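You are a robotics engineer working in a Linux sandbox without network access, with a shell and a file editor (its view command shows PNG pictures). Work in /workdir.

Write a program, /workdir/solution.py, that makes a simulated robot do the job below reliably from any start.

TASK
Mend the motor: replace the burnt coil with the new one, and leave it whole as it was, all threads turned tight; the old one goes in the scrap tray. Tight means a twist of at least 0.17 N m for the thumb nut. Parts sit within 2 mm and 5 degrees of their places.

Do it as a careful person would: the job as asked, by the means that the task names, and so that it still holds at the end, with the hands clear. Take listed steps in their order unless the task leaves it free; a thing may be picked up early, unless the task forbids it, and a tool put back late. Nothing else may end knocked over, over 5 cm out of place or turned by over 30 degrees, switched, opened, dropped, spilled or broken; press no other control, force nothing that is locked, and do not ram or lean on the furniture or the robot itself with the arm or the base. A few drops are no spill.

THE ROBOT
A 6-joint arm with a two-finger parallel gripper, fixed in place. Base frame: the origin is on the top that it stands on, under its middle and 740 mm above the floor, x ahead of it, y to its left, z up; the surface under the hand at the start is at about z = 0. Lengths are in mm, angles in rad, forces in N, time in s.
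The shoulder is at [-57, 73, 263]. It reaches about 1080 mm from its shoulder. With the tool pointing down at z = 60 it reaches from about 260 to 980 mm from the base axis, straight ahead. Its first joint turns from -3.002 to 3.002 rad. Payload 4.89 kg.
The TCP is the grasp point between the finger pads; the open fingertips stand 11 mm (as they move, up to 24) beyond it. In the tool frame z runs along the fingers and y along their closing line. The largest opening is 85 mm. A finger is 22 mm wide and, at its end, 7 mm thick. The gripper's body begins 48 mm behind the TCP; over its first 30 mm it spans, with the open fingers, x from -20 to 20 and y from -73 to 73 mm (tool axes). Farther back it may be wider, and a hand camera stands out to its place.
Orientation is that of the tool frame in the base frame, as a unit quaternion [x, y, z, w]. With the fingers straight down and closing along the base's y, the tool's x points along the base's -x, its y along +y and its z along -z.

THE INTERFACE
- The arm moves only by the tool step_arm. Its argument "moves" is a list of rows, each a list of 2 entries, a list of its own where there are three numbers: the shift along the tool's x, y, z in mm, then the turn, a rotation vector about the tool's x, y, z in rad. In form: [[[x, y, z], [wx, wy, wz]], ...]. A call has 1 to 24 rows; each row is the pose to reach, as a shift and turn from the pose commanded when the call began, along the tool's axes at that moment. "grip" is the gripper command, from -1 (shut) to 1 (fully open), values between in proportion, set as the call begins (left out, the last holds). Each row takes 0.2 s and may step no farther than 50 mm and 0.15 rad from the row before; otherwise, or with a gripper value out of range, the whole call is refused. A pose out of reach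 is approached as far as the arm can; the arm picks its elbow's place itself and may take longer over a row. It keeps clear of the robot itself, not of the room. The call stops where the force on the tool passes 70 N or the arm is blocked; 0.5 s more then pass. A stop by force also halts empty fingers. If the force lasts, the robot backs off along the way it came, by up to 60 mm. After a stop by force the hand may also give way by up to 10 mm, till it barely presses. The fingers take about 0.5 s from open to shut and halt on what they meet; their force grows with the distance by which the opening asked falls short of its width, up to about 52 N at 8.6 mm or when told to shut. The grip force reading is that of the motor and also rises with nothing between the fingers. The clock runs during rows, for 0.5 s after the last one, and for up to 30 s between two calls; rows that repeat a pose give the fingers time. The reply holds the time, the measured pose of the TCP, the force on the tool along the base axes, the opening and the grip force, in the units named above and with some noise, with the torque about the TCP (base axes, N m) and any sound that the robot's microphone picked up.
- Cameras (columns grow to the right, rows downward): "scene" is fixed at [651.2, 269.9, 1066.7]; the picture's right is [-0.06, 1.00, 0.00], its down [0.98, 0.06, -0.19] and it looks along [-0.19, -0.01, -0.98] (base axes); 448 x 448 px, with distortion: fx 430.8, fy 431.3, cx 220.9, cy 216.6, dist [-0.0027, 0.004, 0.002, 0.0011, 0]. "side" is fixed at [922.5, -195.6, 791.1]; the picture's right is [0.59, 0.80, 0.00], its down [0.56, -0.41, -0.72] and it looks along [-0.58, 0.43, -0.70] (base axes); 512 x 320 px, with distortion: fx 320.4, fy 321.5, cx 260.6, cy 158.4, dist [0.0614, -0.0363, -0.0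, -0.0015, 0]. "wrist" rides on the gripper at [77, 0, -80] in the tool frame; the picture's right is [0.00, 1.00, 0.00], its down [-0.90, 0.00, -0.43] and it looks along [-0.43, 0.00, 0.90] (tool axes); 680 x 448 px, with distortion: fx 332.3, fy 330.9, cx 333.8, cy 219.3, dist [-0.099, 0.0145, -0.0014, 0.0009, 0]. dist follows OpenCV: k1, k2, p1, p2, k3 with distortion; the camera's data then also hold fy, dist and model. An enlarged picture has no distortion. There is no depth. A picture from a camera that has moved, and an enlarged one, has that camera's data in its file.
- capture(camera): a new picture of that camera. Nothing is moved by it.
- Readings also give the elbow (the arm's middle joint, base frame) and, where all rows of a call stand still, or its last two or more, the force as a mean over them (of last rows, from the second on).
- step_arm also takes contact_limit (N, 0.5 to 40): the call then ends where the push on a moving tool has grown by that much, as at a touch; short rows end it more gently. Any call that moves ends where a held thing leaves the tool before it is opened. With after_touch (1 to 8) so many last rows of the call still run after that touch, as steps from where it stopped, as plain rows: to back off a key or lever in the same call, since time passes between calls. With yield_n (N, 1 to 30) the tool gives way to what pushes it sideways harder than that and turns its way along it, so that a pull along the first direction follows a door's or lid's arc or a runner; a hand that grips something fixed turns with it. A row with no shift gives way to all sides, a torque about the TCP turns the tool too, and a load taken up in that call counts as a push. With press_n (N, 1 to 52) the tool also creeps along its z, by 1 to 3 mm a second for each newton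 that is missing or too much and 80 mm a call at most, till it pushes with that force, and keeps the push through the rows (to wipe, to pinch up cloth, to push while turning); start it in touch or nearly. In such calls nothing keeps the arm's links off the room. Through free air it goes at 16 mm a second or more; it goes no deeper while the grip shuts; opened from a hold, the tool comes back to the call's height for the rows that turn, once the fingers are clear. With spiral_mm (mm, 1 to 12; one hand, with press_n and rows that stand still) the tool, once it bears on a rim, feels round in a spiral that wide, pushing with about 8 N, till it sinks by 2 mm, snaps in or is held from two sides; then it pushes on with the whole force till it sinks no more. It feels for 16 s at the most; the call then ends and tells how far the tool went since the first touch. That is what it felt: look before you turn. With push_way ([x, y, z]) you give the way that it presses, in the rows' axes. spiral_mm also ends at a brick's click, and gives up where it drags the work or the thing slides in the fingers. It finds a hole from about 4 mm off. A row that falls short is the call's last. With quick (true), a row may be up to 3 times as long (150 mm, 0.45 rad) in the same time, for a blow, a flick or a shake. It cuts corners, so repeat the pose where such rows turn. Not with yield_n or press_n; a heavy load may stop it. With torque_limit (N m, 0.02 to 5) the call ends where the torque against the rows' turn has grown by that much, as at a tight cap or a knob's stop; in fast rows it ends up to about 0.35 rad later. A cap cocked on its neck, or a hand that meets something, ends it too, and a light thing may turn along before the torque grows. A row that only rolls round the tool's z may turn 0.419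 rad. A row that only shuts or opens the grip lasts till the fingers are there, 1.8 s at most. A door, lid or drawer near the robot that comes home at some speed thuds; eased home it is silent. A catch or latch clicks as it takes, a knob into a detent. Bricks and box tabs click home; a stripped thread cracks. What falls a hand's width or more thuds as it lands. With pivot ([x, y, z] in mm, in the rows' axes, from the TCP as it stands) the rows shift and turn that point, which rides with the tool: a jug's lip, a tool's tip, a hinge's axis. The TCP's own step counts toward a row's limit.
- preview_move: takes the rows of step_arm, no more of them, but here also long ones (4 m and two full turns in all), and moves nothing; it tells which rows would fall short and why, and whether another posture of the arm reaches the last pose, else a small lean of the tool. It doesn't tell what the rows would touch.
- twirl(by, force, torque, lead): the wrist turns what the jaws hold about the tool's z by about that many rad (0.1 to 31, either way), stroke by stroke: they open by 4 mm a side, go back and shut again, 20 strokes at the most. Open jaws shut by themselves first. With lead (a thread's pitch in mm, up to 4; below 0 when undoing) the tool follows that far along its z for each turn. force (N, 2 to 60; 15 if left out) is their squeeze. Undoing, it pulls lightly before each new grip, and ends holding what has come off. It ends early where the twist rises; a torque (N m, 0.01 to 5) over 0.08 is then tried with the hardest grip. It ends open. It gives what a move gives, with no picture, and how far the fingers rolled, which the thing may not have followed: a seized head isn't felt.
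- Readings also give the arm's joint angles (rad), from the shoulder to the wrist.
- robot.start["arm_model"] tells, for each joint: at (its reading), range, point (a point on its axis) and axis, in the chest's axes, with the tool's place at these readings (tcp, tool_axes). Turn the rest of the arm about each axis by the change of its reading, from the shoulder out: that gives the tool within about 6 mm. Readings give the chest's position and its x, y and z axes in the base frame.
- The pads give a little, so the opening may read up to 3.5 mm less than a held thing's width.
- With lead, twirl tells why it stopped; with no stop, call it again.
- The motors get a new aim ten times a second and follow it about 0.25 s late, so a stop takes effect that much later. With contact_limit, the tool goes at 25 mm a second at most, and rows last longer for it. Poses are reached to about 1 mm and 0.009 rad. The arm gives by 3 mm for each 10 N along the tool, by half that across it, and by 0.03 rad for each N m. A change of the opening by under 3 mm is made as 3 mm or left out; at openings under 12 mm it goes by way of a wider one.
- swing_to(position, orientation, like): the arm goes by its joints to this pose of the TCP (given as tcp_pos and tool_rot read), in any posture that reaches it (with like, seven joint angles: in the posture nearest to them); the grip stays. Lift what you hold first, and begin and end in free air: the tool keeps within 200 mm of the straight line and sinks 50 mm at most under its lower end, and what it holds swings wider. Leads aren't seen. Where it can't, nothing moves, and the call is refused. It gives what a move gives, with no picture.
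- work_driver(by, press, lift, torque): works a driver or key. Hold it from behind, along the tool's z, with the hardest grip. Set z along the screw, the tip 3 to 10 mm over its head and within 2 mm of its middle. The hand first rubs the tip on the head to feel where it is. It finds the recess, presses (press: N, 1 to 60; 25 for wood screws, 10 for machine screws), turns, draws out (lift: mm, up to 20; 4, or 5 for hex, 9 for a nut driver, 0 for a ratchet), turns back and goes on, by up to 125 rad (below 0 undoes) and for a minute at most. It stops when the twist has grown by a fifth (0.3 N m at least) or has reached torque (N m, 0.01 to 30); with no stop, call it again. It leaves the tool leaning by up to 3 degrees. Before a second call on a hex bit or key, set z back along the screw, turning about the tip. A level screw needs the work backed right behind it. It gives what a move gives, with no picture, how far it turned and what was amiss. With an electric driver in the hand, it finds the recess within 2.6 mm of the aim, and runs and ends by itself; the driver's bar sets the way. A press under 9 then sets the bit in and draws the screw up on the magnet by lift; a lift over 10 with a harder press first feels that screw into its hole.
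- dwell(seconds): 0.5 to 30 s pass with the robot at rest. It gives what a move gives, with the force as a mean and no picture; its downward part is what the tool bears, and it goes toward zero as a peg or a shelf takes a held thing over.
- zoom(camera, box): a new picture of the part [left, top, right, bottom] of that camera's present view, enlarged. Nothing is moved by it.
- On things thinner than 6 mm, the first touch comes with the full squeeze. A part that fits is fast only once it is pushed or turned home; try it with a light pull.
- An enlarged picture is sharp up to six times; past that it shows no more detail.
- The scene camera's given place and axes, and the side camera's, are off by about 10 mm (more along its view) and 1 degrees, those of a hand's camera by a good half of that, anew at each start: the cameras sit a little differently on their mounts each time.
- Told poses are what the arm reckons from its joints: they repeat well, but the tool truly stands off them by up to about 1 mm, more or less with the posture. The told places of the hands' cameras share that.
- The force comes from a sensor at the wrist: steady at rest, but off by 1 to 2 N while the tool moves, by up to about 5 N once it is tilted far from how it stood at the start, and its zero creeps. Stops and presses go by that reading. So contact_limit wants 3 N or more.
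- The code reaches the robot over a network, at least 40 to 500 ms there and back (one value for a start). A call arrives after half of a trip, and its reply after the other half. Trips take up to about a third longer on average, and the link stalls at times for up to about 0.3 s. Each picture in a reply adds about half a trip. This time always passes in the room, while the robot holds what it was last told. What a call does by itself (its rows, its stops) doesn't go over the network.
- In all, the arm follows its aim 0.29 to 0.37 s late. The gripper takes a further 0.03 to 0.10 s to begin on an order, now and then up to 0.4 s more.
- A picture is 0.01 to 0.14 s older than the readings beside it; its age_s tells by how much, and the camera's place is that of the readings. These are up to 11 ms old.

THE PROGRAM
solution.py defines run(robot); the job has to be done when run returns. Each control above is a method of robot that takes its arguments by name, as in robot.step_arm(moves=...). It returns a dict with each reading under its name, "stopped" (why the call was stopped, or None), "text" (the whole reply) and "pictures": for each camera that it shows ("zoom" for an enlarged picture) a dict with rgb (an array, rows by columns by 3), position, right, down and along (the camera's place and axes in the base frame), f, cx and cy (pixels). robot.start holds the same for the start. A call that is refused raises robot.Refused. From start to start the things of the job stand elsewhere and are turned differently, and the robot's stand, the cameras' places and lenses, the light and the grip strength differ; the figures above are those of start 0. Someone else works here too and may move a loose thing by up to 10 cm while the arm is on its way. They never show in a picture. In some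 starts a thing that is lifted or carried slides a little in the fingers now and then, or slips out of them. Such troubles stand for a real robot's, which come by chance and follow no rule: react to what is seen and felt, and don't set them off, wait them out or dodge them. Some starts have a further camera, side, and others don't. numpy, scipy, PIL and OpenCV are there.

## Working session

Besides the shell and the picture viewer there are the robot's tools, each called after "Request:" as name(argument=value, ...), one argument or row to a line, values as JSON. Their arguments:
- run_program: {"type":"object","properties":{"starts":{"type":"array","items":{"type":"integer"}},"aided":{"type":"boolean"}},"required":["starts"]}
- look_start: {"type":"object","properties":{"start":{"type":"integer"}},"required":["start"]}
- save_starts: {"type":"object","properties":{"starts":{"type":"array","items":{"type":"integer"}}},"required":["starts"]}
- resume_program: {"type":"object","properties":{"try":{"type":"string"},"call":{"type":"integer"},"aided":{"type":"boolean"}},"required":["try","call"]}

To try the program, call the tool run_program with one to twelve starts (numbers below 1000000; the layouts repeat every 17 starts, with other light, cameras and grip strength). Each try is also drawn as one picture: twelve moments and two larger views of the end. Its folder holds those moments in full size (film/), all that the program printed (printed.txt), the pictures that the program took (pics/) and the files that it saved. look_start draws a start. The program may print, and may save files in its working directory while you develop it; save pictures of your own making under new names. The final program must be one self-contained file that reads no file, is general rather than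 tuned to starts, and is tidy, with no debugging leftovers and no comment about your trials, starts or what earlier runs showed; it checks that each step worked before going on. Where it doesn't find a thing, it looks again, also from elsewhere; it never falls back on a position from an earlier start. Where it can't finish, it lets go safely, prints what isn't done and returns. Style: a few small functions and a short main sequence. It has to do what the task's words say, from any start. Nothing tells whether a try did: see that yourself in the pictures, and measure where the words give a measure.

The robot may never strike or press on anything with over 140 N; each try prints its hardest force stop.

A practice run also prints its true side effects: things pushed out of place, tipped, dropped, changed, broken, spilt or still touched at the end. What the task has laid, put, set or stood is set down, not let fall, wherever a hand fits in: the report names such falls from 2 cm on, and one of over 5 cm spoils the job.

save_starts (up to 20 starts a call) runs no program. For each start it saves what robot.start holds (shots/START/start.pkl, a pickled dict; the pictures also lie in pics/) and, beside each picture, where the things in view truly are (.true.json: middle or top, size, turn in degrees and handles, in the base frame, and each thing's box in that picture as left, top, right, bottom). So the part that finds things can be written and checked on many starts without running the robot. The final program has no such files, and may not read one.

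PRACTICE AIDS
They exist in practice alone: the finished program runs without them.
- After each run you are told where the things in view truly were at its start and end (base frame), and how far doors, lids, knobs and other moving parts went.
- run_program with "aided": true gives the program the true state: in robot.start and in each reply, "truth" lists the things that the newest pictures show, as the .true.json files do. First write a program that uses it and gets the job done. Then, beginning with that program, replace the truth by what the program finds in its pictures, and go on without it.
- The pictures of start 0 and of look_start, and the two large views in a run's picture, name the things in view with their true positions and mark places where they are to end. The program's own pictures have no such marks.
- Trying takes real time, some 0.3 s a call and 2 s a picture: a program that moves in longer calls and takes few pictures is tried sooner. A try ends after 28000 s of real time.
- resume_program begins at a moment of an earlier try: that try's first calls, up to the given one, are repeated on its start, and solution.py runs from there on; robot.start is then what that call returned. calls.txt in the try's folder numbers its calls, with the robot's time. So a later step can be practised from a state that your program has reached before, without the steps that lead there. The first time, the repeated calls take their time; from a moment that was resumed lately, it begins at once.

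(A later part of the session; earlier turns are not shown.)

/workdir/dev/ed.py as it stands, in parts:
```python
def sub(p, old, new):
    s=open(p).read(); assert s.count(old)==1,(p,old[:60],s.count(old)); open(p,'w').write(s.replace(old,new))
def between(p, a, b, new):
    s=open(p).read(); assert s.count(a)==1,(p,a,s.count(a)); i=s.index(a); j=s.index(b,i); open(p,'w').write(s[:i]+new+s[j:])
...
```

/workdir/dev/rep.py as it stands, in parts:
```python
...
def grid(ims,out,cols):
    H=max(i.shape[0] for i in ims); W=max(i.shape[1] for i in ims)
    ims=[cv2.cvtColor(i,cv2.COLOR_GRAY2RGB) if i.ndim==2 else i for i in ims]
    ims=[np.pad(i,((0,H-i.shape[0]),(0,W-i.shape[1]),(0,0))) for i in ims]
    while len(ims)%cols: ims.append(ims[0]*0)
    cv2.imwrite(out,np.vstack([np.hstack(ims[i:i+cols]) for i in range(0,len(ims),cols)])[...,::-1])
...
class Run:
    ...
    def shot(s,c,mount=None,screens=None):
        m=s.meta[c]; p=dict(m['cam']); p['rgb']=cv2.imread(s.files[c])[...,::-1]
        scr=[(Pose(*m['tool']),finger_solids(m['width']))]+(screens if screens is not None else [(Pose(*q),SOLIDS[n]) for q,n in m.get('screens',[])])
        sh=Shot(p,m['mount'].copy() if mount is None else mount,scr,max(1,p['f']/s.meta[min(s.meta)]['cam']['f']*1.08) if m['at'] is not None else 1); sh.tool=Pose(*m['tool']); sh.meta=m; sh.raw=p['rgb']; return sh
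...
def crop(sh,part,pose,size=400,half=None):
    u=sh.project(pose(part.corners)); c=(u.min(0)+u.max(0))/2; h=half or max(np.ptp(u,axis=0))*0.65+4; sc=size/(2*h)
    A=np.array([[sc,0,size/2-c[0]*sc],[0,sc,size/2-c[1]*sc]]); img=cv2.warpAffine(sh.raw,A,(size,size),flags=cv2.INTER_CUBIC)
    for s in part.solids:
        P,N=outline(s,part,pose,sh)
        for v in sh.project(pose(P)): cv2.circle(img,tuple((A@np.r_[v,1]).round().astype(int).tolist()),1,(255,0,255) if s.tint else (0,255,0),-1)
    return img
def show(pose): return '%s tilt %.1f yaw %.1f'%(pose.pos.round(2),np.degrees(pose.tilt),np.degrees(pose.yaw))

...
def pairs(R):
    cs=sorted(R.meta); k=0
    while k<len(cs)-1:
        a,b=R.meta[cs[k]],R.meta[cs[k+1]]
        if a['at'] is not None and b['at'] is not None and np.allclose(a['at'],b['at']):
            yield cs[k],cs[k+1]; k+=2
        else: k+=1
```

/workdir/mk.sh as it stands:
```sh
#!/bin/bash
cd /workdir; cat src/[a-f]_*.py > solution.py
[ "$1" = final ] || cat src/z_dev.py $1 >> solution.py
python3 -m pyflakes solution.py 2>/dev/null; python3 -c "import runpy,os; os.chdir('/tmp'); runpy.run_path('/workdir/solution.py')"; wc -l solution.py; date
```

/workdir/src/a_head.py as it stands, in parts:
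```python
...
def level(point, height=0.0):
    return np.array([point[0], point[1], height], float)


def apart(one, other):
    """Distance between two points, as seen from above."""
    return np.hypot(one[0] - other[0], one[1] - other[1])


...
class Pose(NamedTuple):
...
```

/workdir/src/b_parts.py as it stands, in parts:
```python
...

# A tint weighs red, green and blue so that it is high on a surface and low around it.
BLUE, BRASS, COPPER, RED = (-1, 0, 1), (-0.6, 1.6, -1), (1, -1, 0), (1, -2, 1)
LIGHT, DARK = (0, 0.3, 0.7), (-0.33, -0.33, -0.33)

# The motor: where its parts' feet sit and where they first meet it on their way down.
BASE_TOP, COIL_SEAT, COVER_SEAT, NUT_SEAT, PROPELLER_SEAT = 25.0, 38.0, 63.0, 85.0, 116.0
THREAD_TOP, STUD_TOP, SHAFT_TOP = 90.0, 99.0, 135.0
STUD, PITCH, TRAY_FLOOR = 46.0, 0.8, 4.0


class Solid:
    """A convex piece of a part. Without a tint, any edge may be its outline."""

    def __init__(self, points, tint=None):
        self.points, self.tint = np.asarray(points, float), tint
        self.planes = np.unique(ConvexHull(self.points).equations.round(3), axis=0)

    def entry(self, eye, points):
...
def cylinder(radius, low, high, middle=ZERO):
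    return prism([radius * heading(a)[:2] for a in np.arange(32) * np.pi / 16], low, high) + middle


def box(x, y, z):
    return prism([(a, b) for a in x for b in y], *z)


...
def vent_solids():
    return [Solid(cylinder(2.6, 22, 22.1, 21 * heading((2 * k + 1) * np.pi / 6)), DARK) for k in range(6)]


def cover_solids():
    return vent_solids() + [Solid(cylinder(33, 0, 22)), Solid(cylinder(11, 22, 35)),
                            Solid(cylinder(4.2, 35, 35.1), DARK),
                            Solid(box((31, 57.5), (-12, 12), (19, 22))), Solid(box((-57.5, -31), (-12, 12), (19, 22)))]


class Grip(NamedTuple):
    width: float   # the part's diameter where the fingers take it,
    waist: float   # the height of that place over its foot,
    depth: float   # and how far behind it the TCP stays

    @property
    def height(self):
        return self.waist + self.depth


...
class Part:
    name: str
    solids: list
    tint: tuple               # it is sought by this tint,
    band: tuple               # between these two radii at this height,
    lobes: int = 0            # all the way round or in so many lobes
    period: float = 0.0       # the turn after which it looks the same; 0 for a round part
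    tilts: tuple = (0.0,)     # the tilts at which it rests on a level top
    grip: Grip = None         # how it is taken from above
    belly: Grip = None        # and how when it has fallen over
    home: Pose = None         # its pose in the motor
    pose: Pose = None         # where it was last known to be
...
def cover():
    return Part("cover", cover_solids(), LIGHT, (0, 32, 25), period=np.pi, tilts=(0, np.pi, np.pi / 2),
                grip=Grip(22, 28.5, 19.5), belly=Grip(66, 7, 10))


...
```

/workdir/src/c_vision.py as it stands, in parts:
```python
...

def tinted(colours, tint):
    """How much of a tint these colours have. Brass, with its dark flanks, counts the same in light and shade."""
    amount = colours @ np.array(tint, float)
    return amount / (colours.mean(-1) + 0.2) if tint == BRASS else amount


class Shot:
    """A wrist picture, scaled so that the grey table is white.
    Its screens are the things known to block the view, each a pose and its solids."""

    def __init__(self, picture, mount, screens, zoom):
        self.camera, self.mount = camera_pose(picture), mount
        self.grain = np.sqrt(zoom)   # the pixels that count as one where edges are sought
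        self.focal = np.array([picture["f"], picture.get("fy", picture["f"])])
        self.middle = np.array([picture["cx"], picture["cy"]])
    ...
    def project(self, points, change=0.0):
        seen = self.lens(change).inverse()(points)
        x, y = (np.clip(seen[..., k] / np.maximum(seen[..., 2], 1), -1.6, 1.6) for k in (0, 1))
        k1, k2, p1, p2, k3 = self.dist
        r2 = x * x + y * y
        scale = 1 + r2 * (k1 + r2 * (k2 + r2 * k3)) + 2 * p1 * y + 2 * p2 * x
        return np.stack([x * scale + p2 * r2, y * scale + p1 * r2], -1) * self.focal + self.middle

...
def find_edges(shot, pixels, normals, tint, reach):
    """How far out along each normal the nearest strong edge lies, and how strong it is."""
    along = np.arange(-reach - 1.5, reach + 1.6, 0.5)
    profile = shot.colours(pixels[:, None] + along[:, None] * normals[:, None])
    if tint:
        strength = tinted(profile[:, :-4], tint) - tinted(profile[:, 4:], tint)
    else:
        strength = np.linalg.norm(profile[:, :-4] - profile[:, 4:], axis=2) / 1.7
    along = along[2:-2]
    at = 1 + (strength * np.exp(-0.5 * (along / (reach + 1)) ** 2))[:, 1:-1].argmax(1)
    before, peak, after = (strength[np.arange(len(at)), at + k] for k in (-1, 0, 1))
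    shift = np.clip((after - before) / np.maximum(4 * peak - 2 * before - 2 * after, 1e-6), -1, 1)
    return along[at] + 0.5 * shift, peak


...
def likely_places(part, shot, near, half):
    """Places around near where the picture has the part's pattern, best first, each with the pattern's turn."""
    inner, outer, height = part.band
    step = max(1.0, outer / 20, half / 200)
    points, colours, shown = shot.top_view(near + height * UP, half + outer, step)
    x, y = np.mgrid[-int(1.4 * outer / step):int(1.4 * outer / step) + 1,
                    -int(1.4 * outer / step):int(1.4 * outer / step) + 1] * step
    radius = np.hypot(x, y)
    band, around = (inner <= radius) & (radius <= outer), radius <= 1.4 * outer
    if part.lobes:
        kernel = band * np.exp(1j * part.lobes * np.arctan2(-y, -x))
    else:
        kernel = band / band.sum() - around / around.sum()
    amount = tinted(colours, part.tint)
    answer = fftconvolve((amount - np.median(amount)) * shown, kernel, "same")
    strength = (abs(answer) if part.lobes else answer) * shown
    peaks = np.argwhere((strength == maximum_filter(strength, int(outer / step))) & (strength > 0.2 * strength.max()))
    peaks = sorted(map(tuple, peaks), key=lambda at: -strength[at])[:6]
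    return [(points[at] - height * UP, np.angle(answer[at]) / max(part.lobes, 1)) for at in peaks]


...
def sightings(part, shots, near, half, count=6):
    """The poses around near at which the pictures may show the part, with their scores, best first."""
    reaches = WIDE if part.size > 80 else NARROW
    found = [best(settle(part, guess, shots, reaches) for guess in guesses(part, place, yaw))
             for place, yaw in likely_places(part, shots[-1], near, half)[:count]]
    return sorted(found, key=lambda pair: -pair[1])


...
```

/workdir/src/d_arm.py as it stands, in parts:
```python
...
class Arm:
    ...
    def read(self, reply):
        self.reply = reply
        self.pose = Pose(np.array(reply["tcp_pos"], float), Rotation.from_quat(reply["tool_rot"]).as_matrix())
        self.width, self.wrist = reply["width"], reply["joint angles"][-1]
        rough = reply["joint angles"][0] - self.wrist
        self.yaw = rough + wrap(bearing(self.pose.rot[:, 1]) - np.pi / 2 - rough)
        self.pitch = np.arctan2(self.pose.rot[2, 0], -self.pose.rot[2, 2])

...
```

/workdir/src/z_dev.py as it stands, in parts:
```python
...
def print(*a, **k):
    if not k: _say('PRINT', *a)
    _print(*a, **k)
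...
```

```bash
cd /workdir && cat dev/rep.py dev/t3.py dev/t2.py dev/ed.py; ls dev runs | head -120
```

```text
import sys,time,glob,pickle; sys.path.insert(0,'/workdir/dev')
exec(''.join(open(f).read() for f in sorted(glob.glob('/workdir/src/[a-f]_*.py'))))
np.set_printoptions(suppress=True, precision=2, linewidth=200)
def grid(ims,out,cols):
    H=max(i.shape[0] for i in ims); W=max(i.shape[1] for i in ims)
    ims=[cv2.cvtColor(i,cv2.COLOR_GRAY2RGB) if i.ndim==2 else i for i in ims]
    ims=[np.pad(i,((0,H-i.shape[0]),(0,W-i.shape[1]),(0,0))) for i in ims]
    while len(ims)%cols: ims.append(ims[0]*0)
    cv2.imwrite(out,np.vstack([np.hstack(ims[i:i+cols]) for i in range(0,len(ims),cols)])[...,::-1])
SOLIDS={p.name:p.solids for p in (propeller(),thumb_nut(),cover(),new_coil(),burnt_coil(),scrap_tray())}; SOLIDS['motor']=motor_solids()+backdrop_solids()
class Run:
    def __init__(s,name):
        s.dir=glob.glob('/workdir/runs/'+name+('' if name.endswith('/') else '*'))[0] if not name.startswith('/') else name
        s.meta={m['call']:m for m in pickle.load(open(s.dir+'/shots.pkl','rb'))}
        s.files=dict(zip(sorted(s.meta),sorted([f for f in glob.glob(s.dir+'/pics/*_wrist.png')+glob.glob(s.dir+'/pics/*_zoom.png') if '/000_' not in f],key=lambda f:int(f.split('/')[-1].split('_')[0]))))
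    def shot(s,c,mount=None,screens=None):
        m=s.meta[c]; p=dict(m['cam']); p['rgb']=cv2.imread(s.files[c])[...,::-1]
        scr=[(Pose(*m['tool']),finger_solids(m['width']))]+(screens if screens is not None else [(Pose(*q),SOLIDS[n]) for q,n in m.get('screens',[])])
        sh=Shot(p,m['mount'].copy() if mount is None else mount,scr,max(1,p['f']/s.meta[min(s.meta)]['cam']['f']*1.08) if m['at'] is not None else 1); sh.tool=Pose(*m['tool']); sh.meta=m; sh.raw=p['rgb']; return sh
def draw(sh,part,pose,img=None,sc=2):
    img=cv2.resize(sh.raw,None,fx=sc,fy=sc,interpolation=cv2.INTER_CUBIC) if img is None else img
    for s in part.solids:
        P,N=outline(s,part,pose,sh)
        for u in sh.project(pose(P)): cv2.circle(img,tuple(((u+0.5)*sc-0.5).round().astype(int).tolist()),1,(255,0,255) if s.tint else (0,255,0),-1)
    return img
def crop(sh,part,pose,size=400,half=None):
    u=sh.project(pose(part.corners)); c=(u.min(0)+u.max(0))/2; h=half or max(np.ptp(u,axis=0))*0.65+4; sc=size/(2*h)
    A=np.array([[sc,0,size/2-c[0]*sc],[0,sc,size/2-c[1]*sc]]); img=cv2.warpAffine(sh.raw,A,(size,size),flags=cv2.INTER_CUBIC)
    for s in part.solids:
        P,N=outline(s,part,pose,sh)
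        for v in sh.project(pose(P)): cv2.circle(img,tuple((A@np.r_[v,1]).round().astype(int).tolist()),1,(255,0,255) if s.tint else (0,255,0),-1)
    return img
def show(pose): return '%s tilt %.1f yaw %.1f'%(pose.pos.round(2),np.degrees(pose.tilt),np.degrees(pose.yaw))

MAKE={'new coil':new_coil,'burnt coil':burnt_coil,'motor cover':cover,'thumb nut':thumb_nut,'fan propeller':propeller,'scrap tray':scrap_tray}
def true_pose(t):
    part=MAKE[t['name']](); y=np.radians(t['yaw'])
    if t['tilt']>5: return None
    c=np.array(t['centre'],float)
    if t['name']=='fan propeller':
        return upright(level(c-turn(y*UP)@np.array([-1.0,14,0]),t['foot_top_z'][0]),y-np.radians(30))
    return upright(level(c,t['foot_top_z'][0]),y)
def pairs(R):
    cs=sorted(R.meta); k=0
    while k<len(cs)-1:
        a,b=R.meta[cs[k]],R.meta[cs[k+1]]
        if a['at'] is not None and b['at'] is not None and np.allclose(a['at'],b['at']):
            yield cs[k],cs[k+1]; k+=2
        else: k+=1
exec(open('/workdir/dev/rep.py').read())
import multiprocessing as mp, os, types
def bench_for(R,m):
    b=Bench.__new__(Bench)
    b.propeller,b.cover,b.nuts=propeller(),cover(),[thumb_nut(),thumb_nut()]; b.old_coil,b.new_coil,b.tray=burnt_coil(),new_coil(),scrap_tray()
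    b.parts=[b.propeller,b.cover,*b.nuts,b.old_coil,b.new_coil,b.tray]; b.motor=[Pose(*q) for q,n in m['screens'] if n=='motor'][0]
    for p,z in((b.cover,63),(b.old_coil,38),(b.new_coil,38),(b.propeller,116)): p.home=upright(level(b.motor.pos,z))
    b.nuts[0].home=b.motor@upright((-46,0,85))
    for t in m['truth']:
        if t['name']=='scrap tray': b.tray.pose=true_pose(t)
    return b
def job(name):
    R=Run(name); out=[]; seen={}; rng=np.random.default_rng(0)
    for a,c in pairs(R):
        m=R.meta[c]; b=bench_for(R,m); zoom=m['cam']['f']/R.meta[min(R.meta)]['cam']['f']
        P={'new coil':b.new_coil,'burnt coil':b.old_coil,'motor cover':b.cover,'thumb nut':b.nuts[0],'fan propeller':b.propeller,'scrap tray':b.tray}
        for t in m['truth']:
            if t['name'] in P and apart(t['centre'],m['at'])<25 and abs(130/(P[t['name']].size+30)/zoom-1.05)<0.15:
                part=P[t['name']]
                if 'coil' in part.name and any(n==part.name for q,n in m['screens']): continue
                key=(t['name'],tuple(t['centre'])); seen[key]=seen.get(key,0)+1
                if seen[key]>2: continue
                shots=[R.shot(a),R.shot(c)]; tp=true_pose(t)
                guess=tp.nudged(np.r_[rng.normal(0,3,2),0,0,0,rng.normal(0,.03)]) if tp else upright(level(t['centre']))
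                t0=time.time(); r=b.identify(part,guess,shots); dt=time.time()-t0
                sc=r and fit(part,r,shots,RAISED,(2,2))[1]
                out.append('%s %d %-10s true %s t%d y%d -> %s  %.1fs'%(name,c,t['name'][-10:],t['centre'],t['tilt'],t['yaw'],r and 'd %s tilt %.0f yaw %.0f sc %.2f'%((r.pos-tp.pos if tp else part.middle(r)-t['centre']).round(1),np.degrees(r.tilt),np.degrees(r.yaw),sc),dt))
    return out
if __name__=='__main__':
    with mp.Pool(2) as p:
        for o in p.map(job,sys.argv[1:]): print('\n'.join(o))
exec(open('/workdir/dev/rep.py').read())
R=Run('028_start7/'); part=cover(); ims=[]
for c in sorted(R.meta):
    m=R.meta[c]; T=[t for t in m['truth'] if t['name']=='motor cover']
    if c>209 and m['at'] is None and c<300:
        s=R.shot(c); t0=time.time(); f=sightings(part,[s],level(Pose(*m['tool']).pos),330)
        print(c,T and T[0]['centre'],'; '.join('%s %.2f'%(show(p),sc) for p,sc in f[:2]),'%.1fs'%(time.time()-t0))
for c in (349,351,387,389):
    s=R.shot(c); f=sightings(part,[s],level(R.meta[c]['at']),25,count=1); print(show(f[0][0]),f[0][1]); ims.append(crop(s,part,f[0][0],340))
grid(ims,'/workdir/v/a.png',4)
def sub(p, old, new):
    s=open(p).read(); assert s.count(old)==1,(p,old[:60],s.count(old)); open(p,'w').write(s.replace(old,new))
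def between(p, a, b, new):
    s=open(p).read(); assert s.count(a)==1,(p,a,s.count(a)); i=s.index(a); j=s.index(b,i); open(p,'w').write(s[:i]+new+s[j:])
G,P,V,A,H,J,Z=['/workdir/src/'+n+'.py' for n in ('a_head','b_parts','c_vision','d_arm','e_hands','f_job','z_dev')]
dev:
arm.py
base.py
cal.pkl
cal.py
data.py
drops.py
ed.py
ex1.py
ex10.py
ex11.py
ex12.py
ex13.py
ex14.py
ex15.py
ex2.py
ex3.py
ex4.py
ex5.py
ex6.py
ex7.py
ex8.py
ex9.py
geo.py
mont.py
rep.py
sum.sh
t1.py
t2.py
t3.py
vis0.py
x1.py
x2.py
x3.py

runs:
002_start1
003_start1
004_start10
005_start10
006_start10
007_start10
008_start10
009_start10
010_start10
011_start10
012_start10
013_start10
014_start10
016_start0
017_start1
018_start0
019_start13
019_start16
019_start2
019_start23
019_start4
019_start5
019_start7
019_start9
020_start2
021_start2
022_start0
022_start1
022_start3
022_start4
023_start0
024_start1
024_start10
024_start15
024_start2
024_start3
024_start4
024_start5
024_start6
025_start1
025_start10
025_start15
025_start2
025_start4
025_start5
026_start5
027_start5
028_start0
028_start3
028_start6
028_start7
029_start6
```

```bash
cd /workdir && ./mk.sh
```

```text
1262 solution.py
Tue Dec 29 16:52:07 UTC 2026
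```

```bash
cd /workdir && cat > dev/t2.py <<'EOF'
exec(open('/workdir/dev/rep.py').read())
R=Run('028_start7/'); part=cover(); ims=[]
for c in (349,351,387,389):
    s=R.shot(c); ims.append(s.raw); print([ (t['name'],t['centre'],t['tilt'],t['yaw'],t['foot_top_z']) for t in s.meta['truth'] if 'cover' in t['name']], s.meta['at'])
grid(ims,'/workdir/v/a.png',2)
EOF
python3 dev/t2.py
```

```text
[('motor cover', [637.0, -29.0, 18.0], 180, 24.0, [0.0, 35.0])] [632.16 -35.82  17.55]
[('motor cover', [637.0, -29.0, 18.0], 180, 24.0, [0.0, 35.0])] [632.16 -35.82  17.55]
[('motor cover', [609.0, -39.0, 18.0], 180, 21.0, [0.0, 35.0])] [590.88 -28.96  18.15]
[('motor cover', [609.0, -39.0, 18.0], 180, 21.0, [0.0, 35.0])] [590.88 -28.96  18.15]
```

View /workdir/v/a.png

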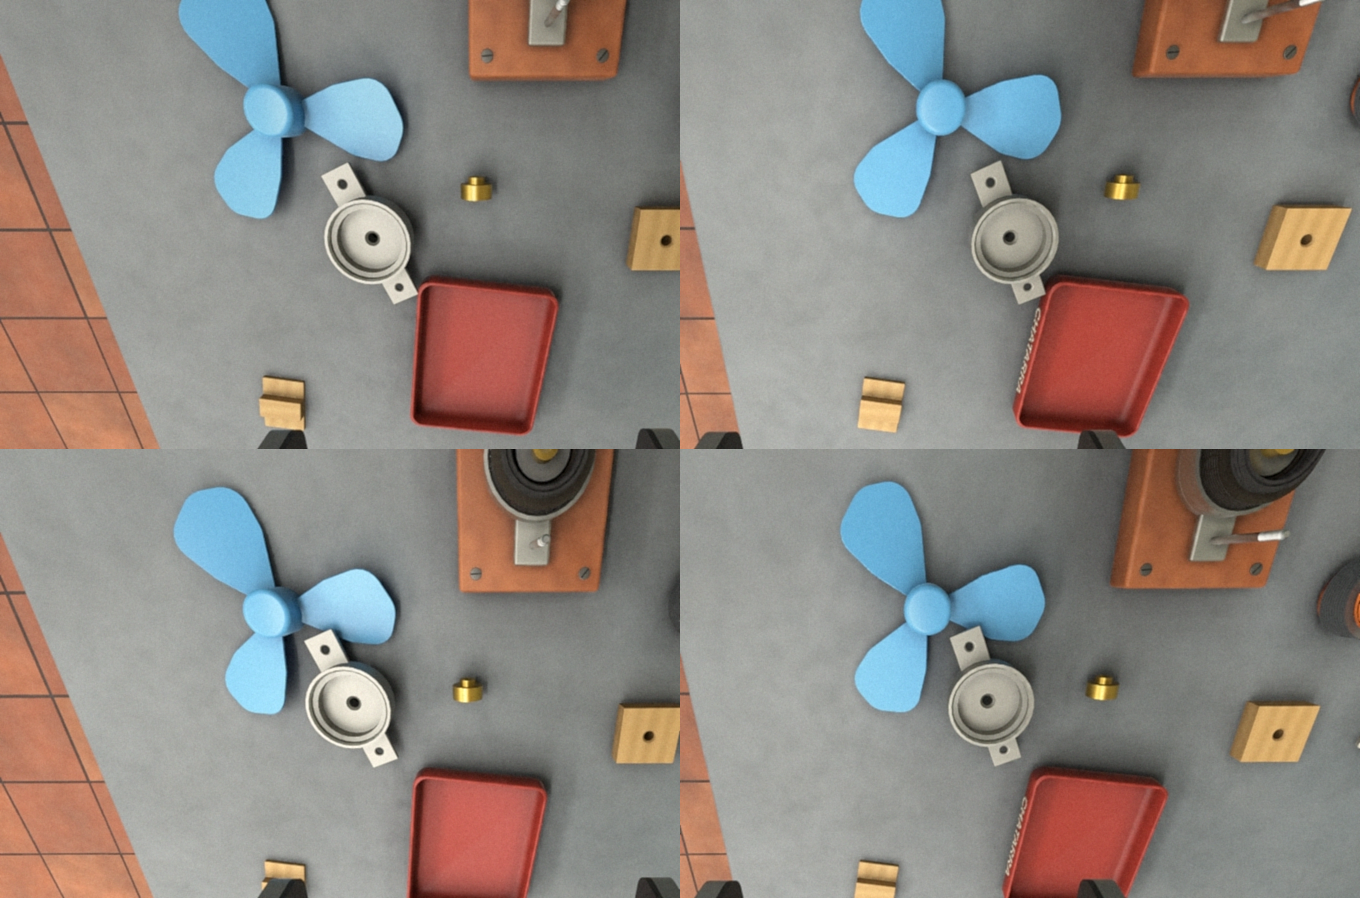

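```bash
cd /workdir && python3 - <<'EOF'
exec(open('dev/ed.py').read())
between(P,'def cover_solids():','class Grip','''def cover_solids():
    ears = [Solid(box(x, (-12, 12), (19, 22))) for x in ((-57.5, -31), (31, 57.5))]
    holes = [Solid(cylinder(3.3, 18.9, 19, (x, 0, 0)), DARK) for x in (-STUD, STUD)]
    rims = [Solid(cylinder(radius, -0.1, 0)) for radius in (33, 30)]
    body = [Solid(cylinder(33, 0, 22)), Solid(cylinder(11, 22, 35)), Solid(cylinder(4.2, 35, 35.1), DARK)]
    return vent_solids() + ears + holes + rims + body


''')
sub(P,'LIGHT, DARK = (0, 0.3, 0.7)','LIGHT, DARK = (0.8, 0, 0.2)')
EOF
cat > dev/t2.py <<'EOF'
exec(open('/workdir/dev/rep.py').read())
R=Run('028_start7/'); part=cover(); ims=[]
for c in sorted(R.meta):
    m=R.meta[c]; T=[t for t in m['truth'] if t['name']=='motor cover']
    if c>209 and m['at'] is None and c<300:
        s=R.shot(c); t0=time.time(); f=sightings(part,[s],level(Pose(*m['tool']).pos),330)
        print(c,T and T[0]['centre'],'; '.join('%s %.2f'%(show(p),sc) for p,sc in f[:2]),'%.1fs'%(time.time()-t0))
for c in (349,351,387,389):
    s=R.shot(c); f=sightings(part,[s],level(R.meta[c]['at']),25,count=1); print(show(f[0][0]),f[0][1]); ims.append(crop(s,part,f[0][0],340))
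grid(ims,'/workdir/v/a.png',4)
EOF
python3 dev/t2.py
```

```text
214 [] [632.04 -36.32  35.64] tilt 180.0 yaw 21.9 0.78; [621.41 308.46  36.31] tilt 180.0 yaw 33.7 0.43 9.8s
220 [] [631.82 -36.36  35.69] tilt 180.0 yaw 21.8 0.77; [539.91 270.16  30.81] tilt 90.0 yaw 176.7 0.52 9.6s
222 [] [631.44 -36.76  36.56] tilt 180.0 yaw 21.9 0.90; [597.34 275.39  31.82] tilt 90.0 yaw -166.6 0.45 9.6s
225 [] [632.48 -36.45  36.  ] tilt 180.0 yaw 21.6 0.80; [552.61 -27.08  34.3 ] tilt 180.0 yaw 144.0 0.37 9.8s
228 [] [630.9  -36.17  35.44] tilt 180.0 yaw 20.5 0.52; [459.66 283.46  33.53] tilt 90.0 yaw -172.3 0.49 9.8s
230 [] [631.76 -36.69  34.44] tilt 180.0 yaw 21.8 0.80; [682.01  21.39  33.51] tilt 90.0 yaw 122.8 0.46 10.2s
232 [] [632.18 -36.17  35.06] tilt 180.0 yaw 21.8 0.89; [791.3   81.16  35.65] tilt 180.0 yaw 120.2 0.30 10.3s
234 [] [631.66 -36.26  35.25] tilt 180.0 yaw 21.9 0.80; [351.42 311.08  32.82] tilt 90.0 yaw -175.5 0.48 10.3s
236 [] [632.9  -36.51  36.67] tilt 180.0 yaw 21.7 0.78; [552.13 -29.7   33.81] tilt 180.0 yaw 147.4 0.38 10.5s
239 [] [441.78 303.67  33.02] tilt 90.0 yaw 170.8 0.52; [550.86 327.97  34.75] tilt 180.0 yaw 165.1 0.48 10.3s
247 [] [631.66 -36.52  35.81] tilt 180.0 yaw 21.9 0.77; [623.44 309.25  35.45] tilt 180.0 yaw 34.3 0.40 9.8s
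253 [] [631.98 -36.29  35.22] tilt 180.0 yaw 21.8 0.76; [528.29 291.07  33.73] tilt 90.0 yaw 93.0 0.38 9.5s
255 [] [631.47 -36.65  36.42] tilt 180.0 yaw 21.7 0.90; [454.36 307.06  35.91] tilt 180.0 yaw -9.5 0.48 9.0s
258 [] [632.66 -36.5   35.88] tilt 180.0 yaw 21.7 0.76; [781.85  83.18  34.9 ] tilt 180.0 yaw 138.6 0.36 8.9s
261 [] [630.88 -35.84  35.3 ] tilt 180.0 yaw 20.5 0.52; [456.59 298.61  35.46] tilt 180.0 yaw 2.7 0.38 9.3s
263 [] [631.21 -37.42  36.2 ] tilt 180.0 yaw 21.6 0.82; [682.34  20.95  33.73] tilt 90.0 yaw 123.5 0.47 8.7s
265 [] [632.14 -36.48  34.57] tilt 180.0 yaw 21.8 0.89; [791.42  80.36  36.5 ] tilt 180.0 yaw 121.4 0.31 9.3s
267 [] [615.56 -21.27  32.35] tilt 90.0 yaw 30.1 0.59; [440.96 306.12  33.42] tilt 90.0 yaw 169.3 0.43 9.1s
269 [] [632.92 -36.32  36.37] tilt 180.0 yaw 21.6 0.75; [550.91 -30.44  34.79] tilt 180.0 yaw 149.4 0.39 9.0s
272 [] [440.53 304.35  32.5 ] tilt 90.0 yaw 170.9 0.53; [342.86 335.85  35.12] tilt 180.0 yaw 161.5 0.49 9.3s
280 [] [631.75 -36.02  35.88] tilt 180.0 yaw 21.9 0.78; [582.13 303.    36.38] tilt 180.0 yaw 46.6 0.44 9.4s
286 [] [631.93 -36.33  35.62] tilt 180.0 yaw 21.8 0.78; [544.48 274.14  32.38] tilt 90.0 yaw -177.2 0.37 9.4s
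288 [] [631.34 -36.73  36.41] tilt 180.0 yaw 21.9 0.90; [453.2  307.25  35.31] tilt 180.0 yaw -9.4 0.46 8.9s
291 [] [632.67 -36.51  35.4 ] tilt 180.0 yaw 21.8 0.78; [552.89 -27.06  33.83] tilt 180.0 yaw 143.8 0.37 9.1s
294 [] [630.73 -35.9   35.73] tilt 180.0 yaw 20.4 0.53; [436.55 322.13  36.81] tilt 180.0 yaw 153.1 0.53 8.9s
296 [] [631.64 -37.18  35.21] tilt 180.0 yaw 21.7 0.80; [685.43  17.35  32.61] tilt 90.0 yaw 127.6 0.46 9.1s
298 [] [632.01 -36.62  34.51] tilt 180.0 yaw 21.8 0.92; [708.45  91.02  34.5 ] tilt 180.0 yaw 46.5 0.35 9.3s
[637.08 -29.39  35.8 ] tilt 180.0 yaw 23.8 0.9047619047619048
[636.87 -29.88  36.52] tilt 180.0 yaw 23.7 0.8693009118541033
[608.61 -38.78  36.01] tilt 180.0 yaw 21.4 0.9096385542168675
[608.71 -39.14  36.25] tilt 180.0 yaw 21.2 0.9054878048780488
```

View /workdir/v/a.png

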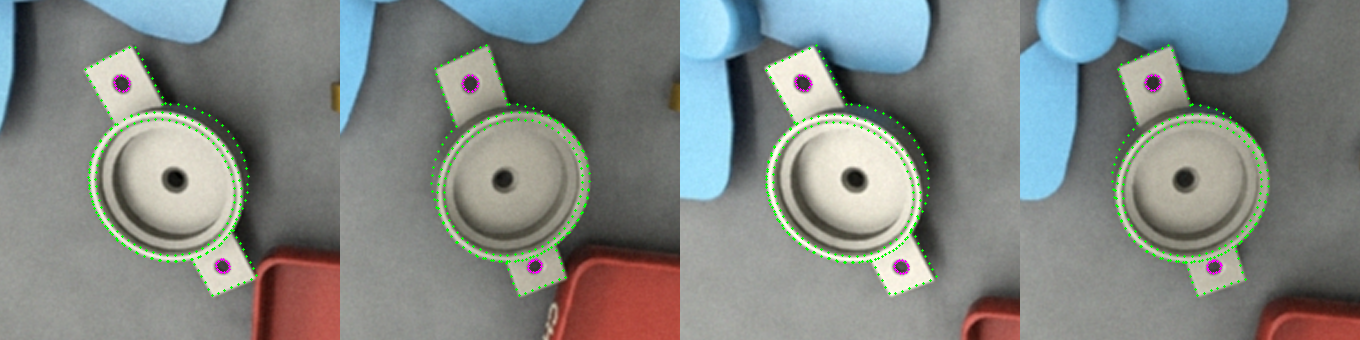

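```bash
cd /workdir && python3 - <<'EOF'
exec(open('dev/ed.py').read())
between(P,'# A tint weighs','# The motor: where','')
sub(P,'''STUD, PITCH, TRAY_FLOOR = 46.0, 0.8, 4.0
''','''STUD, PITCH, TRAY_FLOOR = 46.0, 0.8, 4.0

# A tint is a measure of colour that is high on a surface and low around it.
TINTS = {"blue": lambda rgb: rgb @ [-1, 0, 1],
         "red": lambda rgb: rgb @ [1, -2, 1],
         "copper": lambda rgb: rgb @ [1, -1, 0],
         "brass": lambda rgb: rgb @ [-0.6, 1.6, -1] / (rgb.mean(-1) + 0.2),
         "light": lambda rgb: rgb.min(-1),
         "dark": lambda rgb: -rgb.mean(-1)}
''')
import re
s=open(P).read()
for n in ('BLUE','BRASS','COPPER','RED','LIGHT','DARK'):
    s=re.sub(r'\b'+n+r'\b','"'+n.lower()+'"',s)
s=s.replace('    tint: tuple               #','    tint: str                 #')
open(P,'w').write(s)
between(V,'def tinted(','class Shot','')
sub(V,'strength = tinted(profile[:, :-4], tint) - tinted(profile[:, 4:], tint)','strength = TINTS[tint](profile[:, :-4]) - TINTS[tint](profile[:, 4:])')
sub(V,'amount = tinted(colours, part.tint)','amount = TINTS[part.tint](colours)')
EOF
./mk.sh; python3 dev/t3.py 028_start0/ 028_start3/ 028_start7/ 028_start6/ | grep cover
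```

```text
1262 solution.py
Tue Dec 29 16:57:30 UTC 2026
028_start0/ 176 otor cover true [364.0, 108.0, 23.0] t10 y73 -> d [-0.   0.4  0.3] tilt 10 yaw 73 sc 0.92  3.6s
028_start0/ 285 otor cover true [600.0, 90.0, 18.0] t0 y-15 -> d [0.1 1.2 0.1] tilt 0 yaw -15 sc 0.92  0.4s
028_start0/ 305 otor cover true [300.0, 200.0, 81.0] t0 y0 -> d [0.6 0.9 0.1] tilt 0 yaw 0 sc 0.92  0.5s
028_start3/ 310 otor cover true [590.0, 16.0, 18.0] t0 y0 -> d [0.8 0.3 0.1] tilt 0 yaw -0 sc 0.93  0.4s
028_start3/ 330 otor cover true [350.0, 200.0, 81.0] t0 y0 -> d [0.8 1.  0.1] tilt 0 yaw 0 sc 0.92  0.4s
028_start7/ 351 otor cover true [637.0, -29.0, 18.0] t180 y24 -> d [ 0.3 -0.6 -0.4] tilt 180 yaw 24 sc 0.87  6.8s
028_start7/ 389 otor cover true [609.0, -39.0, 18.0] t180 y21 -> d [-0.1 -0.  -0.4] tilt 180 yaw 21 sc 0.92  6.9s
```

Request:
run_program(
  starts=[34,35,36,37,38,39,40,41],
  aided=true,
)

```text
start 34: the program ran to its end; ended at 913 s after 462 calls; force stops 0; side effects: none; picture: runs/030_start34/film.png
truly, at the start (base frame, mm): new coil middle [461.0, 218.0, 20.0], turned 20.0 degrees; motor cover middle [300.0, 200.0, 81.0], turned 0.0 degrees; thumb nut middle [254.0, 200.0, 93.0], turned 0.0 degrees; thumb nut middle [346.0, 200.0, 93.0], turned 0.0 degrees; fan propeller middle [299.0, 214.0, 134.0], turned 0.0 degrees; burnt coil middle [300.0, 200.0, 58.0], turned 0.0 degrees; motor scrap top [699.0, 188.0, 4.0], turned -34.0 degrees; fan motor leaflet middle [252.0, 496.0, 133.0], turned -10.0 degrees
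truly, at the end (base frame, mm): new coil middle [300.0, 200.0, 58.0], turned 20.0 degrees; motor cover middle [300.0, 200.0, 81.0], turned 0.0 degrees; thumb nut middle [254.0, 200.0, 93.0], turned -115.0 degrees; thumb nut middle [346.0, 200.0, 93.0], turned -117.0 degrees; fan propeller middle [299.0, 214.0, 134.0], turned 0.0 degrees; burnt coil middle [701.0, 188.0, 24.0], turned -1.0 degrees; motor scrap top [699.0, 188.0, 4.0], turned -34.0 degrees; scrap tray middle [699.0, 188.0, 13.0], turned -34.0 degrees; washer rest middle [660.0, -40.0, 7.0], turned -9.0 degrees; rotor stand middle [490.0, 310.0, 8.0], turned 0.0 degrees
Trouble: the cover slipped out of the fingers.
The motor is mended.

start 35: the program ran to its end; ended at 1037 s after 464 calls; force stops 0; side effects: none; picture: runs/030_start35/film.png
truly, at the start (base frame, mm): new coil middle [619.0, 125.0, 20.0], turned -139.0 degrees; motor cover middle [400.0, 200.0, 81.0], turned 0.0 degrees; thumb nut middle [354.0, 200.0, 93.0], turned 0.0 degrees; thumb nut middle [446.0, 200.0, 93.0], turned 0.0 degrees; fan propeller middle [399.0, 214.0, 134.0], turned 0.0 degrees; motor scrap top [782.0, 161.0, 4.0], turned 13.0 degrees; rotor stand middle [590.0, 310.0, 8.0], turned 0.0 degrees; scrap tray middle [782.0, 161.0, 13.0], turned 13.0 degrees
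truly, at the end (base frame, mm): new coil middle [400.0, 200.0, 58.0], turned -139.0 degrees; motor cover middle [400.0, 200.0, 81.0], turned 0.0 degrees; thumb nut middle [354.0, 200.0, 93.0], turned -69.0 degrees; thumb nut middle [446.0, 200.0, 93.0], turned -119.0 degrees; fan propeller middle [399.0, 214.0, 134.0], turned 0.0 degrees; burnt coil middle [781.0, 163.0, 24.0], turned 2.0 degrees; motor scrap top [782.0, 161.0, 4.0], turned 13.0 degrees; scrap tray middle [782.0, 161.0, 13.0], turned 13.0 degrees; washer rest middle [760.0, -40.0, 7.0], turned -9.0 degrees; rotor stand middle [590.0, 310.0, 8.0], turned 0.0 degrees
Trouble: the thumb nut is not where it was.
The motor is mended.

start 36: the program ran to its end; ended at 896 s after 474 calls; force stops 0; side effects: none; picture: runs/030_start36/film.png
truly, at the start (base frame, mm): new coil middle [558.0, 229.0, 20.0], turned 166.0 degrees; motor cover middle [400.0, 200.0, 81.0], turned 0.0 degrees; thumb nut middle [354.0, 200.0, 93.0], turned 0.0 degrees; thumb nut middle [446.0, 200.0, 93.0], turned 0.0 degrees; fan propeller middle [399.0, 214.0, 134.0], turned 0.0 degrees; motor scrap top [695.0, 152.0, 4.0], turned 11.0 degrees; washer rest middle [760.0, -40.0, 7.0], turned -9.0 degrees
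truly, at the end (base frame, mm): new coil middle [400.0, 200.0, 58.0], turned 166.0 degrees; motor cover middle [400.0, 200.0, 81.0], turned 0.0 degrees; thumb nut middle [354.0, 200.0, 93.0], turned -113.0 degrees; thumb nut middle [446.0, 200.0, 93.0], turned -125.0 degrees; fan propeller middle [399.0, 214.0, 134.0], turned 0.0 degrees; burnt coil middle [696.0, 153.0, 24.0], turned 1.0 degrees; motor scrap top [695.0, 152.0, 4.0], turned 11.0 degrees; scrap tray middle [695.0, 152.0, 13.0], turned 11.0 degrees; washer rest middle [760.0, -40.0, 7.0], turned -9.0 degrees; rotor stand middle [590.0, 310.0, 8.0], turned 0.0 degrees
Trouble: the cover is not where it was.
The motor is mended.

start 37: the program ran to its end; ended at 822 s after 432 calls; force stops 0; side effects: none; picture: runs/030_start37/film.png
truly, at the start (base frame, mm): new coil middle [528.0, 122.0, 20.0], turned -177.0 degrees; motor cover middle [350.0, 200.0, 81.0], turned 0.0 degrees; thumb nut middle [304.0, 200.0, 93.0], turned 0.0 degrees; thumb nut middle [396.0, 200.0, 93.0], turned 0.0 degrees; fan propeller middle [349.0, 214.0, 134.0], turned 0.0 degrees; burnt coil middle [350.0, 200.0, 58.0], turned 0.0 degrees; motor scrap top [701.0, 248.0, 4.0], turned -13.0 degrees; washer rest middle [710.0, -40.0, 7.0], turned -9.0 degrees; scrap tray middle [701.0, 248.0, 13.0], turned -13.0 degrees
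truly, at the end (base frame, mm): new coil middle [350.0, 200.0, 58.0], turned -177.0 degrees; motor cover middle [350.0, 200.0, 81.0], turned 0.0 degrees; thumb nut middle [304.0, 200.0, 93.0], turned -35.0 degrees; thumb nut middle [396.0, 200.0, 93.0], turned -115.0 degrees; fan propeller middle [349.0, 214.0, 134.0], turned -1.0 degrees; burnt coil middle [701.0, 249.0, 24.0], turned 0.0 degrees; motor scrap top [701.0, 248.0, 4.0], turned -13.0 degrees; scrap tray middle [701.0, 248.0, 13.0], turned -13.0 degrees; rotor stand middle [540.0, 310.0, 8.0], turned 0.0 degrees; washer rest middle [710.0, -40.0, 7.0], turned -9.0 degrees
The motor is mended.

start 38: the program ran to its end; ended at 879 s after 441 calls; force stops 0; side effects: none; picture: runs/030_start38/film.png
truly, at the start (base frame, mm): new coil middle [616.0, 170.0, 20.0], turned -91.0 degrees; motor cover middle [400.0, 250.0, 81.0], turned 0.0 degrees; thumb nut middle [354.0, 250.0, 93.0], turned 0.0 degrees; thumb nut middle [446.0, 250.0, 93.0], turned 0.0 degrees; fan propeller middle [399.0, 264.0, 134.0], turned 0.0 degrees; burnt coil middle [400.0, 250.0, 58.0], turned 0.0 degrees; motor scrap top [785.0, 293.0, 4.0], turned 8.0 degrees; fan motor leaflet middle [349.0, 547.0, 133.0], turned 6.0 degrees
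truly, at the end (base frame, mm): new coil middle [400.0, 250.0, 58.0], turned -100.0 degrees; motor cover middle [400.0, 250.0, 81.0], turned 0.0 degrees; thumb nut middle [354.0, 250.0, 93.0], turned -99.0 degrees; thumb nut middle [446.0, 250.0, 93.0], turned -117.0 degrees; fan propeller middle [399.0, 264.0, 134.0], turned 0.0 degrees; burnt coil middle [785.0, 292.0, 24.0], turned 0.0 degrees; motor scrap top [785.0, 293.0, 4.0], turned 8.0 degrees; scrap tray middle [785.0, 293.0, 13.0], turned 8.0 degrees; washer rest middle [760.0, 10.0, 7.0], turned -9.0 degrees; rotor stand middle [590.0, 360.0, 8.0], turned 0.0 degrees
The motor is mended.

start 39: the program ran to its end; ended at 848 s after 463 calls; force stops 0; side effects: none; picture: runs/030_start39/film.png
truly, at the start (base frame, mm): new coil middle [599.0, 79.0, 20.0], turned -1.0 degrees; motor cover middle [400.0, 250.0, 81.0], turned 0.0 degrees; thumb nut middle [354.0, 250.0, 93.0], turned 0.0 degrees; thumb nut middle [446.0, 250.0, 93.0], turned 0.0 degrees; fan propeller middle [399.0, 264.0, 134.0], turned 0.0 degrees; burnt coil middle [400.0, 250.0, 58.0], turned 0.0 degrees; motor scrap top [595.0, 202.0, 4.0], turned 0.0 degrees; fan motor leaflet middle [282.0, 503.0, 133.0], turned 12.0 degrees; rotor stand middle [590.0, 360.0, 8.0], turned 0.0 degrees; scrap tray middle [595.0, 202.0, 13.0], turned 0.0 degrees
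truly, at the end (base frame, mm): new coil middle [400.0, 250.0, 58.0], turned -1.0 degrees; motor cover middle [400.0, 250.0, 81.0], turned -1.0 degrees; thumb nut middle [354.0, 250.0, 93.0], turned -68.0 degrees; thumb nut middle [446.0, 250.0, 93.0], turned -120.0 degrees; fan propeller middle [399.0, 264.0, 134.0], turned 0.0 degrees; burnt coil middle [594.0, 203.0, 24.0], turned 1.0 degrees; motor scrap top [595.0, 202.0, 4.0], turned 0.0 degrees; scrap tray middle [595.0, 202.0, 13.0], turned 0.0 degrees; washer rest middle [760.0, 10.0, 7.0], turned -9.0 degrees; rotor stand middle [590.0, 360.0, 8.0], turned 0.0 degrees
Trouble: the cover slipped out of the fingers.
The motor is mended.

start 40: the program ran to its end; ended at 952 s after 512 calls; force stops 0; side effects: none; picture: runs/030_start40/film.png
truly, at the start (base frame, mm): motor rotor middle [450.0, 150.0, 86.0], turned 0.0 degrees; new coil middle [616.0, 134.0, 20.0], turned 125.0 degrees; motor cover middle [450.0, 150.0, 81.0], turned 0.0 degrees; thumb nut middle [404.0, 150.0, 93.0], turned 0.0 degrees; thumb nut middle [496.0, 150.0, 93.0], turned 0.0 degrees; fan propeller middle [449.0, 164.0, 134.0], turned 0.0 degrees; burnt coil middle [450.0, 150.0, 58.0], turned 0.0 degrees; motor scrap top [799.0, 277.0, 4.0], turned -11.0 degrees; fan motor leaflet middle [364.0, 459.0, 133.0], turned -13.0 degrees
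truly, at the end (base frame, mm): new coil middle [450.0, 150.0, 58.0], turned 125.0 degrees; motor cover middle [450.0, 150.0, 81.0], turned 0.0 degrees; fan propeller middle [449.0, 164.0, 134.0], turned 0.0 degrees; burnt coil middle [799.0, 277.0, 24.0], turned 0.0 degrees; motor scrap top [799.0, 277.0, 4.0], turned -11.0 degrees; scrap tray middle [799.0, 277.0, 13.0], turned -11.0 degrees; rotor stand middle [640.0, 260.0, 8.0], turned 0.0 degrees; washer rest middle [810.0, -90.0, 7.0], turned -9.0 degrees
Trouble: the burnt coil slipped out of the fingers.
Trouble: the cover slipped out of the fingers.
Trouble: the thumb nut slipped out of the fingers.
The motor is mended.

start 41: the program ran to its end; ended at 846 s after 436 calls; force stops 0; side effects: none; picture: runs/030_start41/film.png
truly, at the start (base frame, mm): motor rotor middle [450.0, 100.0, 86.0], turned 0.0 degrees; new coil middle [532.0, 238.0, 20.0], turned 112.0 degrees; motor cover middle [450.0, 100.0, 81.0], turned 0.0 degrees; thumb nut middle [404.0, 100.0, 93.0], turned 0.0 degrees; thumb nut middle [496.0, 100.0, 93.0], turned 0.0 degrees; fan propeller middle [449.0, 114.0, 134.0], turned 0.0 degrees; burnt coil middle [450.0, 100.0, 58.0], turned 0.0 degrees; motor scrap top [752.0, 57.0, 4.0], turned -7.0 degrees; pivot block middle [310.0, -220.0, 15.0], turned -14.0 degrees
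truly, at the end (base frame, mm): new coil middle [450.0, 100.0, 58.0], turned 112.0 degrees; motor cover middle [450.0, 100.0, 81.0], turned 0.0 degrees; thumb nut middle [404.0, 100.0, 93.0], turned -101.0 degrees; thumb nut middle [496.0, 100.0, 93.0], turned -116.0 degrees; fan propeller middle [449.0, 114.0, 134.0], turned 0.0 degrees; burnt coil middle [752.0, 57.0, 24.0], turned 0.0 degrees; motor scrap top [752.0, 57.0, 4.0], turned -7.0 degrees; scrap tray middle [752.0, 57.0, 13.0], turned -7.0 degrees; washer rest middle [810.0, -140.0, 7.0], turned -9.0 degrees; rotor stand middle [640.0, 210.0, 8.0], turned 0.0 degrees
The motor is mended.
```

```bash
cd /workdir && for s in 34 37; do echo == $s; sed -n '/STEP tighten_nuts/,/STEP fit_propeller/p' runs/030_start$s/log.txt | awk '/twirl|tighten/ {print substr($0,1,220); next} /step/ { for(i=1;i<=NF;i++) if($i=="Tz") printf "%s/%s ", $(i+1), $(i+3)}'; done; cat runs/030_start34/printed.txt; ls runs/030_start34
```

```text
== 34
 675.3 #335 STEP tighten_nuts
-0.04/34.1 -0.03/31.2 0.01/31.2 -0.03/31.2  709.9 #340   twirl {'by': 16, 'lead': 0.8, 'force': 25, 'torque': 0.07} [253.7, 200.3, 114.4] 4.416 the twist at the wrist rose to the torque asked for 
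0.0/23.1 -0.05/23.1 -0.02/34.1 -0.05/34.1 -0.03/31.2 -0.02/31.2 -0.01/31.2  749.4 #348   twirl {'by': 16, 'lead': 0.8, 'force': 25, 'torque': 0.07} [346.3, 200.6, 114.7] 3.683 the twist at the wrist rose to the torque asked for 
-0.03/36.9 -0.02/32.0 -0.02/32.0 0.0/32.0 -0.03/24.7 0.03/24.7 0.01/24.7 0.02/24.7 -0.03/24.7 -0.02/24.7 0.04/24.7 0.04/24.7 -0.03/24.7 0.07/24.7 0.05/24.7 0.05/24.7 0.05/24.7 0.07/24.7 0.03/24.7 -0.03/24.7 0.04/24.7 0.01/24.7 0.09/24.7 -0.04/24.7 0.08/24.7 0.0/24.7 0.06/24.7 0.08/24.7 0.17/24.7 0.14/24.7 0.12/24.7 0.11/24.7 0.1/24.4 0.04/24.4 -0.02/23.9 -0.14/23.9 -0.16/23.7 0.07/23.1 0.12/23.1 0.11/23.1 0.21/23.1 0.3/23.1 0.29/23.1 0.2/23.1 0.26/23.1 -0.01/34.1  809.4 #394  tighten 253.95405815161294 False j6 1.901
-0.03/34.1 -0.03/31.2 -0.04/31.2 -0.04/31.2 0.01/23.1 0.27/23.1 0.43/23.1 -0.01/34.1  824.5 #402  tighten 345.9537303388082 True j6 0.283
-0.03/34.1 -0.03/31.2 -0.03/31.2 -0.02/31.2 -0.06/23.1 0.31/23.1 0.44/23.1 -0.02/34.1  837.3 #410  tighten 253.95405815161294 True j6 0.37
-0.01/34.1 -0.02/31.2 -0.01/31.2 -0.01/31.2 -0.09/23.1 0.17/23.1 0.27/23.1 0.36/23.1 0.0/34.1  850.7 #419  tighten 345.9537303388082 True j6 0.346
== 37
 613.9 #320 STEP tighten_nuts
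-0.01/34.0 -0.01/31.2 0.01/31.2 0.01/31.2  648.4 #325   twirl {'by': 16, 'lead': 0.8, 'force': 25, 'torque': 0.07} [304.4, 200.1, 114.8] 4.136 the twist at the wrist rose to the torque asked for 
-0.01/24.8 -0.03/24.8 0.0/34.4 -0.01/34.4 -0.01/31.6 0.0/31.6 0.0/31.6  687.2 #333   twirl {'by': 16, 'lead': 0.8, 'force': 25, 'torque': 0.07} [396.2, 200.2, 114.3] 3.683 the twist at the wrist rose to the torque asked for 
-0.01/36.0 -0.01/32.0 0.0/32.0 0.0/32.0 -0.01/24.0 0.04/24.0 0.06/24.0 0.03/24.0 -0.01/24.0 0.06/24.0 0.02/24.0 0.02/24.0 0.06/24.0 0.07/24.0 0.06/24.0 0.07/24.0 0.01/24.0 0.09/24.0 0.08/24.0 0.12/23.6 0.12/23.6 0.12/23.6 0.11/23.6 0.15/23.2 0.19/23.2 0.18/23.2 0.23/23.2 0.26/23.2 0.24/23.2 0.27/23.2 0.4/23.2 -0.02/34.4  726.6 #365  tighten 304.5076671449486 False j6 1.286
-0.01/34.4 -0.01/31.2 0.0/31.2 0.01/31.2 0.17/23.2 0.33/23.2 0.37/23.2 -0.01/34.0  739.6 #373  tighten 396.507667125874 True j6 0.269
-0.02/34.0 -0.01/31.2 0.01/31.2 0.0/31.2 -0.26/24.4 -0.13/24.4 -0.06/24.0 -0.12/23.6 0.01/23.2 0.19/23.2 0.4/23.2 -0.01/34.0  756.4 #385  tighten 304.5076671449486 True j6 0.489
-0.01/34.0 -0.02/31.2 0.0/31.2 -0.01/31.2 -0.08/23.2 0.17/23.2 0.36/23.2 -0.01/34.0  768.4 #393  tighten 396.507667125874 True j6 0.262
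Trouble: the cover slipped out of the fingers.
The motor is mended.
calls.txt
film
film.png
log.txt
pics
printed.txt
shots.pkl
solution.py
```

```bash
cd /workdir && cat > dev/t2.py <<'EOF'
exec(open('/workdir/dev/rep.py').read())
ims=[]
for name in ('030_start34/','030_start35/'):
    R=Run(name)
    for a,c in pairs(R):
        m=R.meta[c]
        for t in m['truth']:
            if 'coil' in t['name'] and apart(t['centre'],m['at'])<10 and abs(m['at'][2]-t['centre'][2])<5 and len(ims)<8:
                s=R.shot(c); u=s.project(np.array(t['centre'],float)).astype(int); print(name,c,t['name'],t['centre'],t['yaw'])
                ims.append(cv2.resize(cv2.getRectSubPix(np.ascontiguousarray(s.raw),(240,240),tuple(map(float,u))),None,fx=1.5,fy=1.5,interpolation=cv2.INTER_CUBIC))
grid(ims,'/workdir/v/a.png',4)
EOF
python3 dev/t2.py
```

```text
030_start34/ 179 burnt coil [701.0, 188.0, 24.0] -1.0
030_start34/ 187 new coil [461.0, 218.0, 20.0] 20.0
030_start34/ 208 new coil [300.0, 200.0, 58.0] 20.0
030_start34/ 461 burnt coil [701.0, 188.0, 24.0] -1.0
030_start35/ 164 burnt coil [781.0, 163.0, 24.0] 2.0
030_start35/ 172 new coil [619.0, 125.0, 20.0] -139.0
030_start35/ 193 new coil [400.0, 200.0, 58.0] -139.0
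030_start35/ 463 burnt coil [781.0, 163.0, 24.0] 2.0
```

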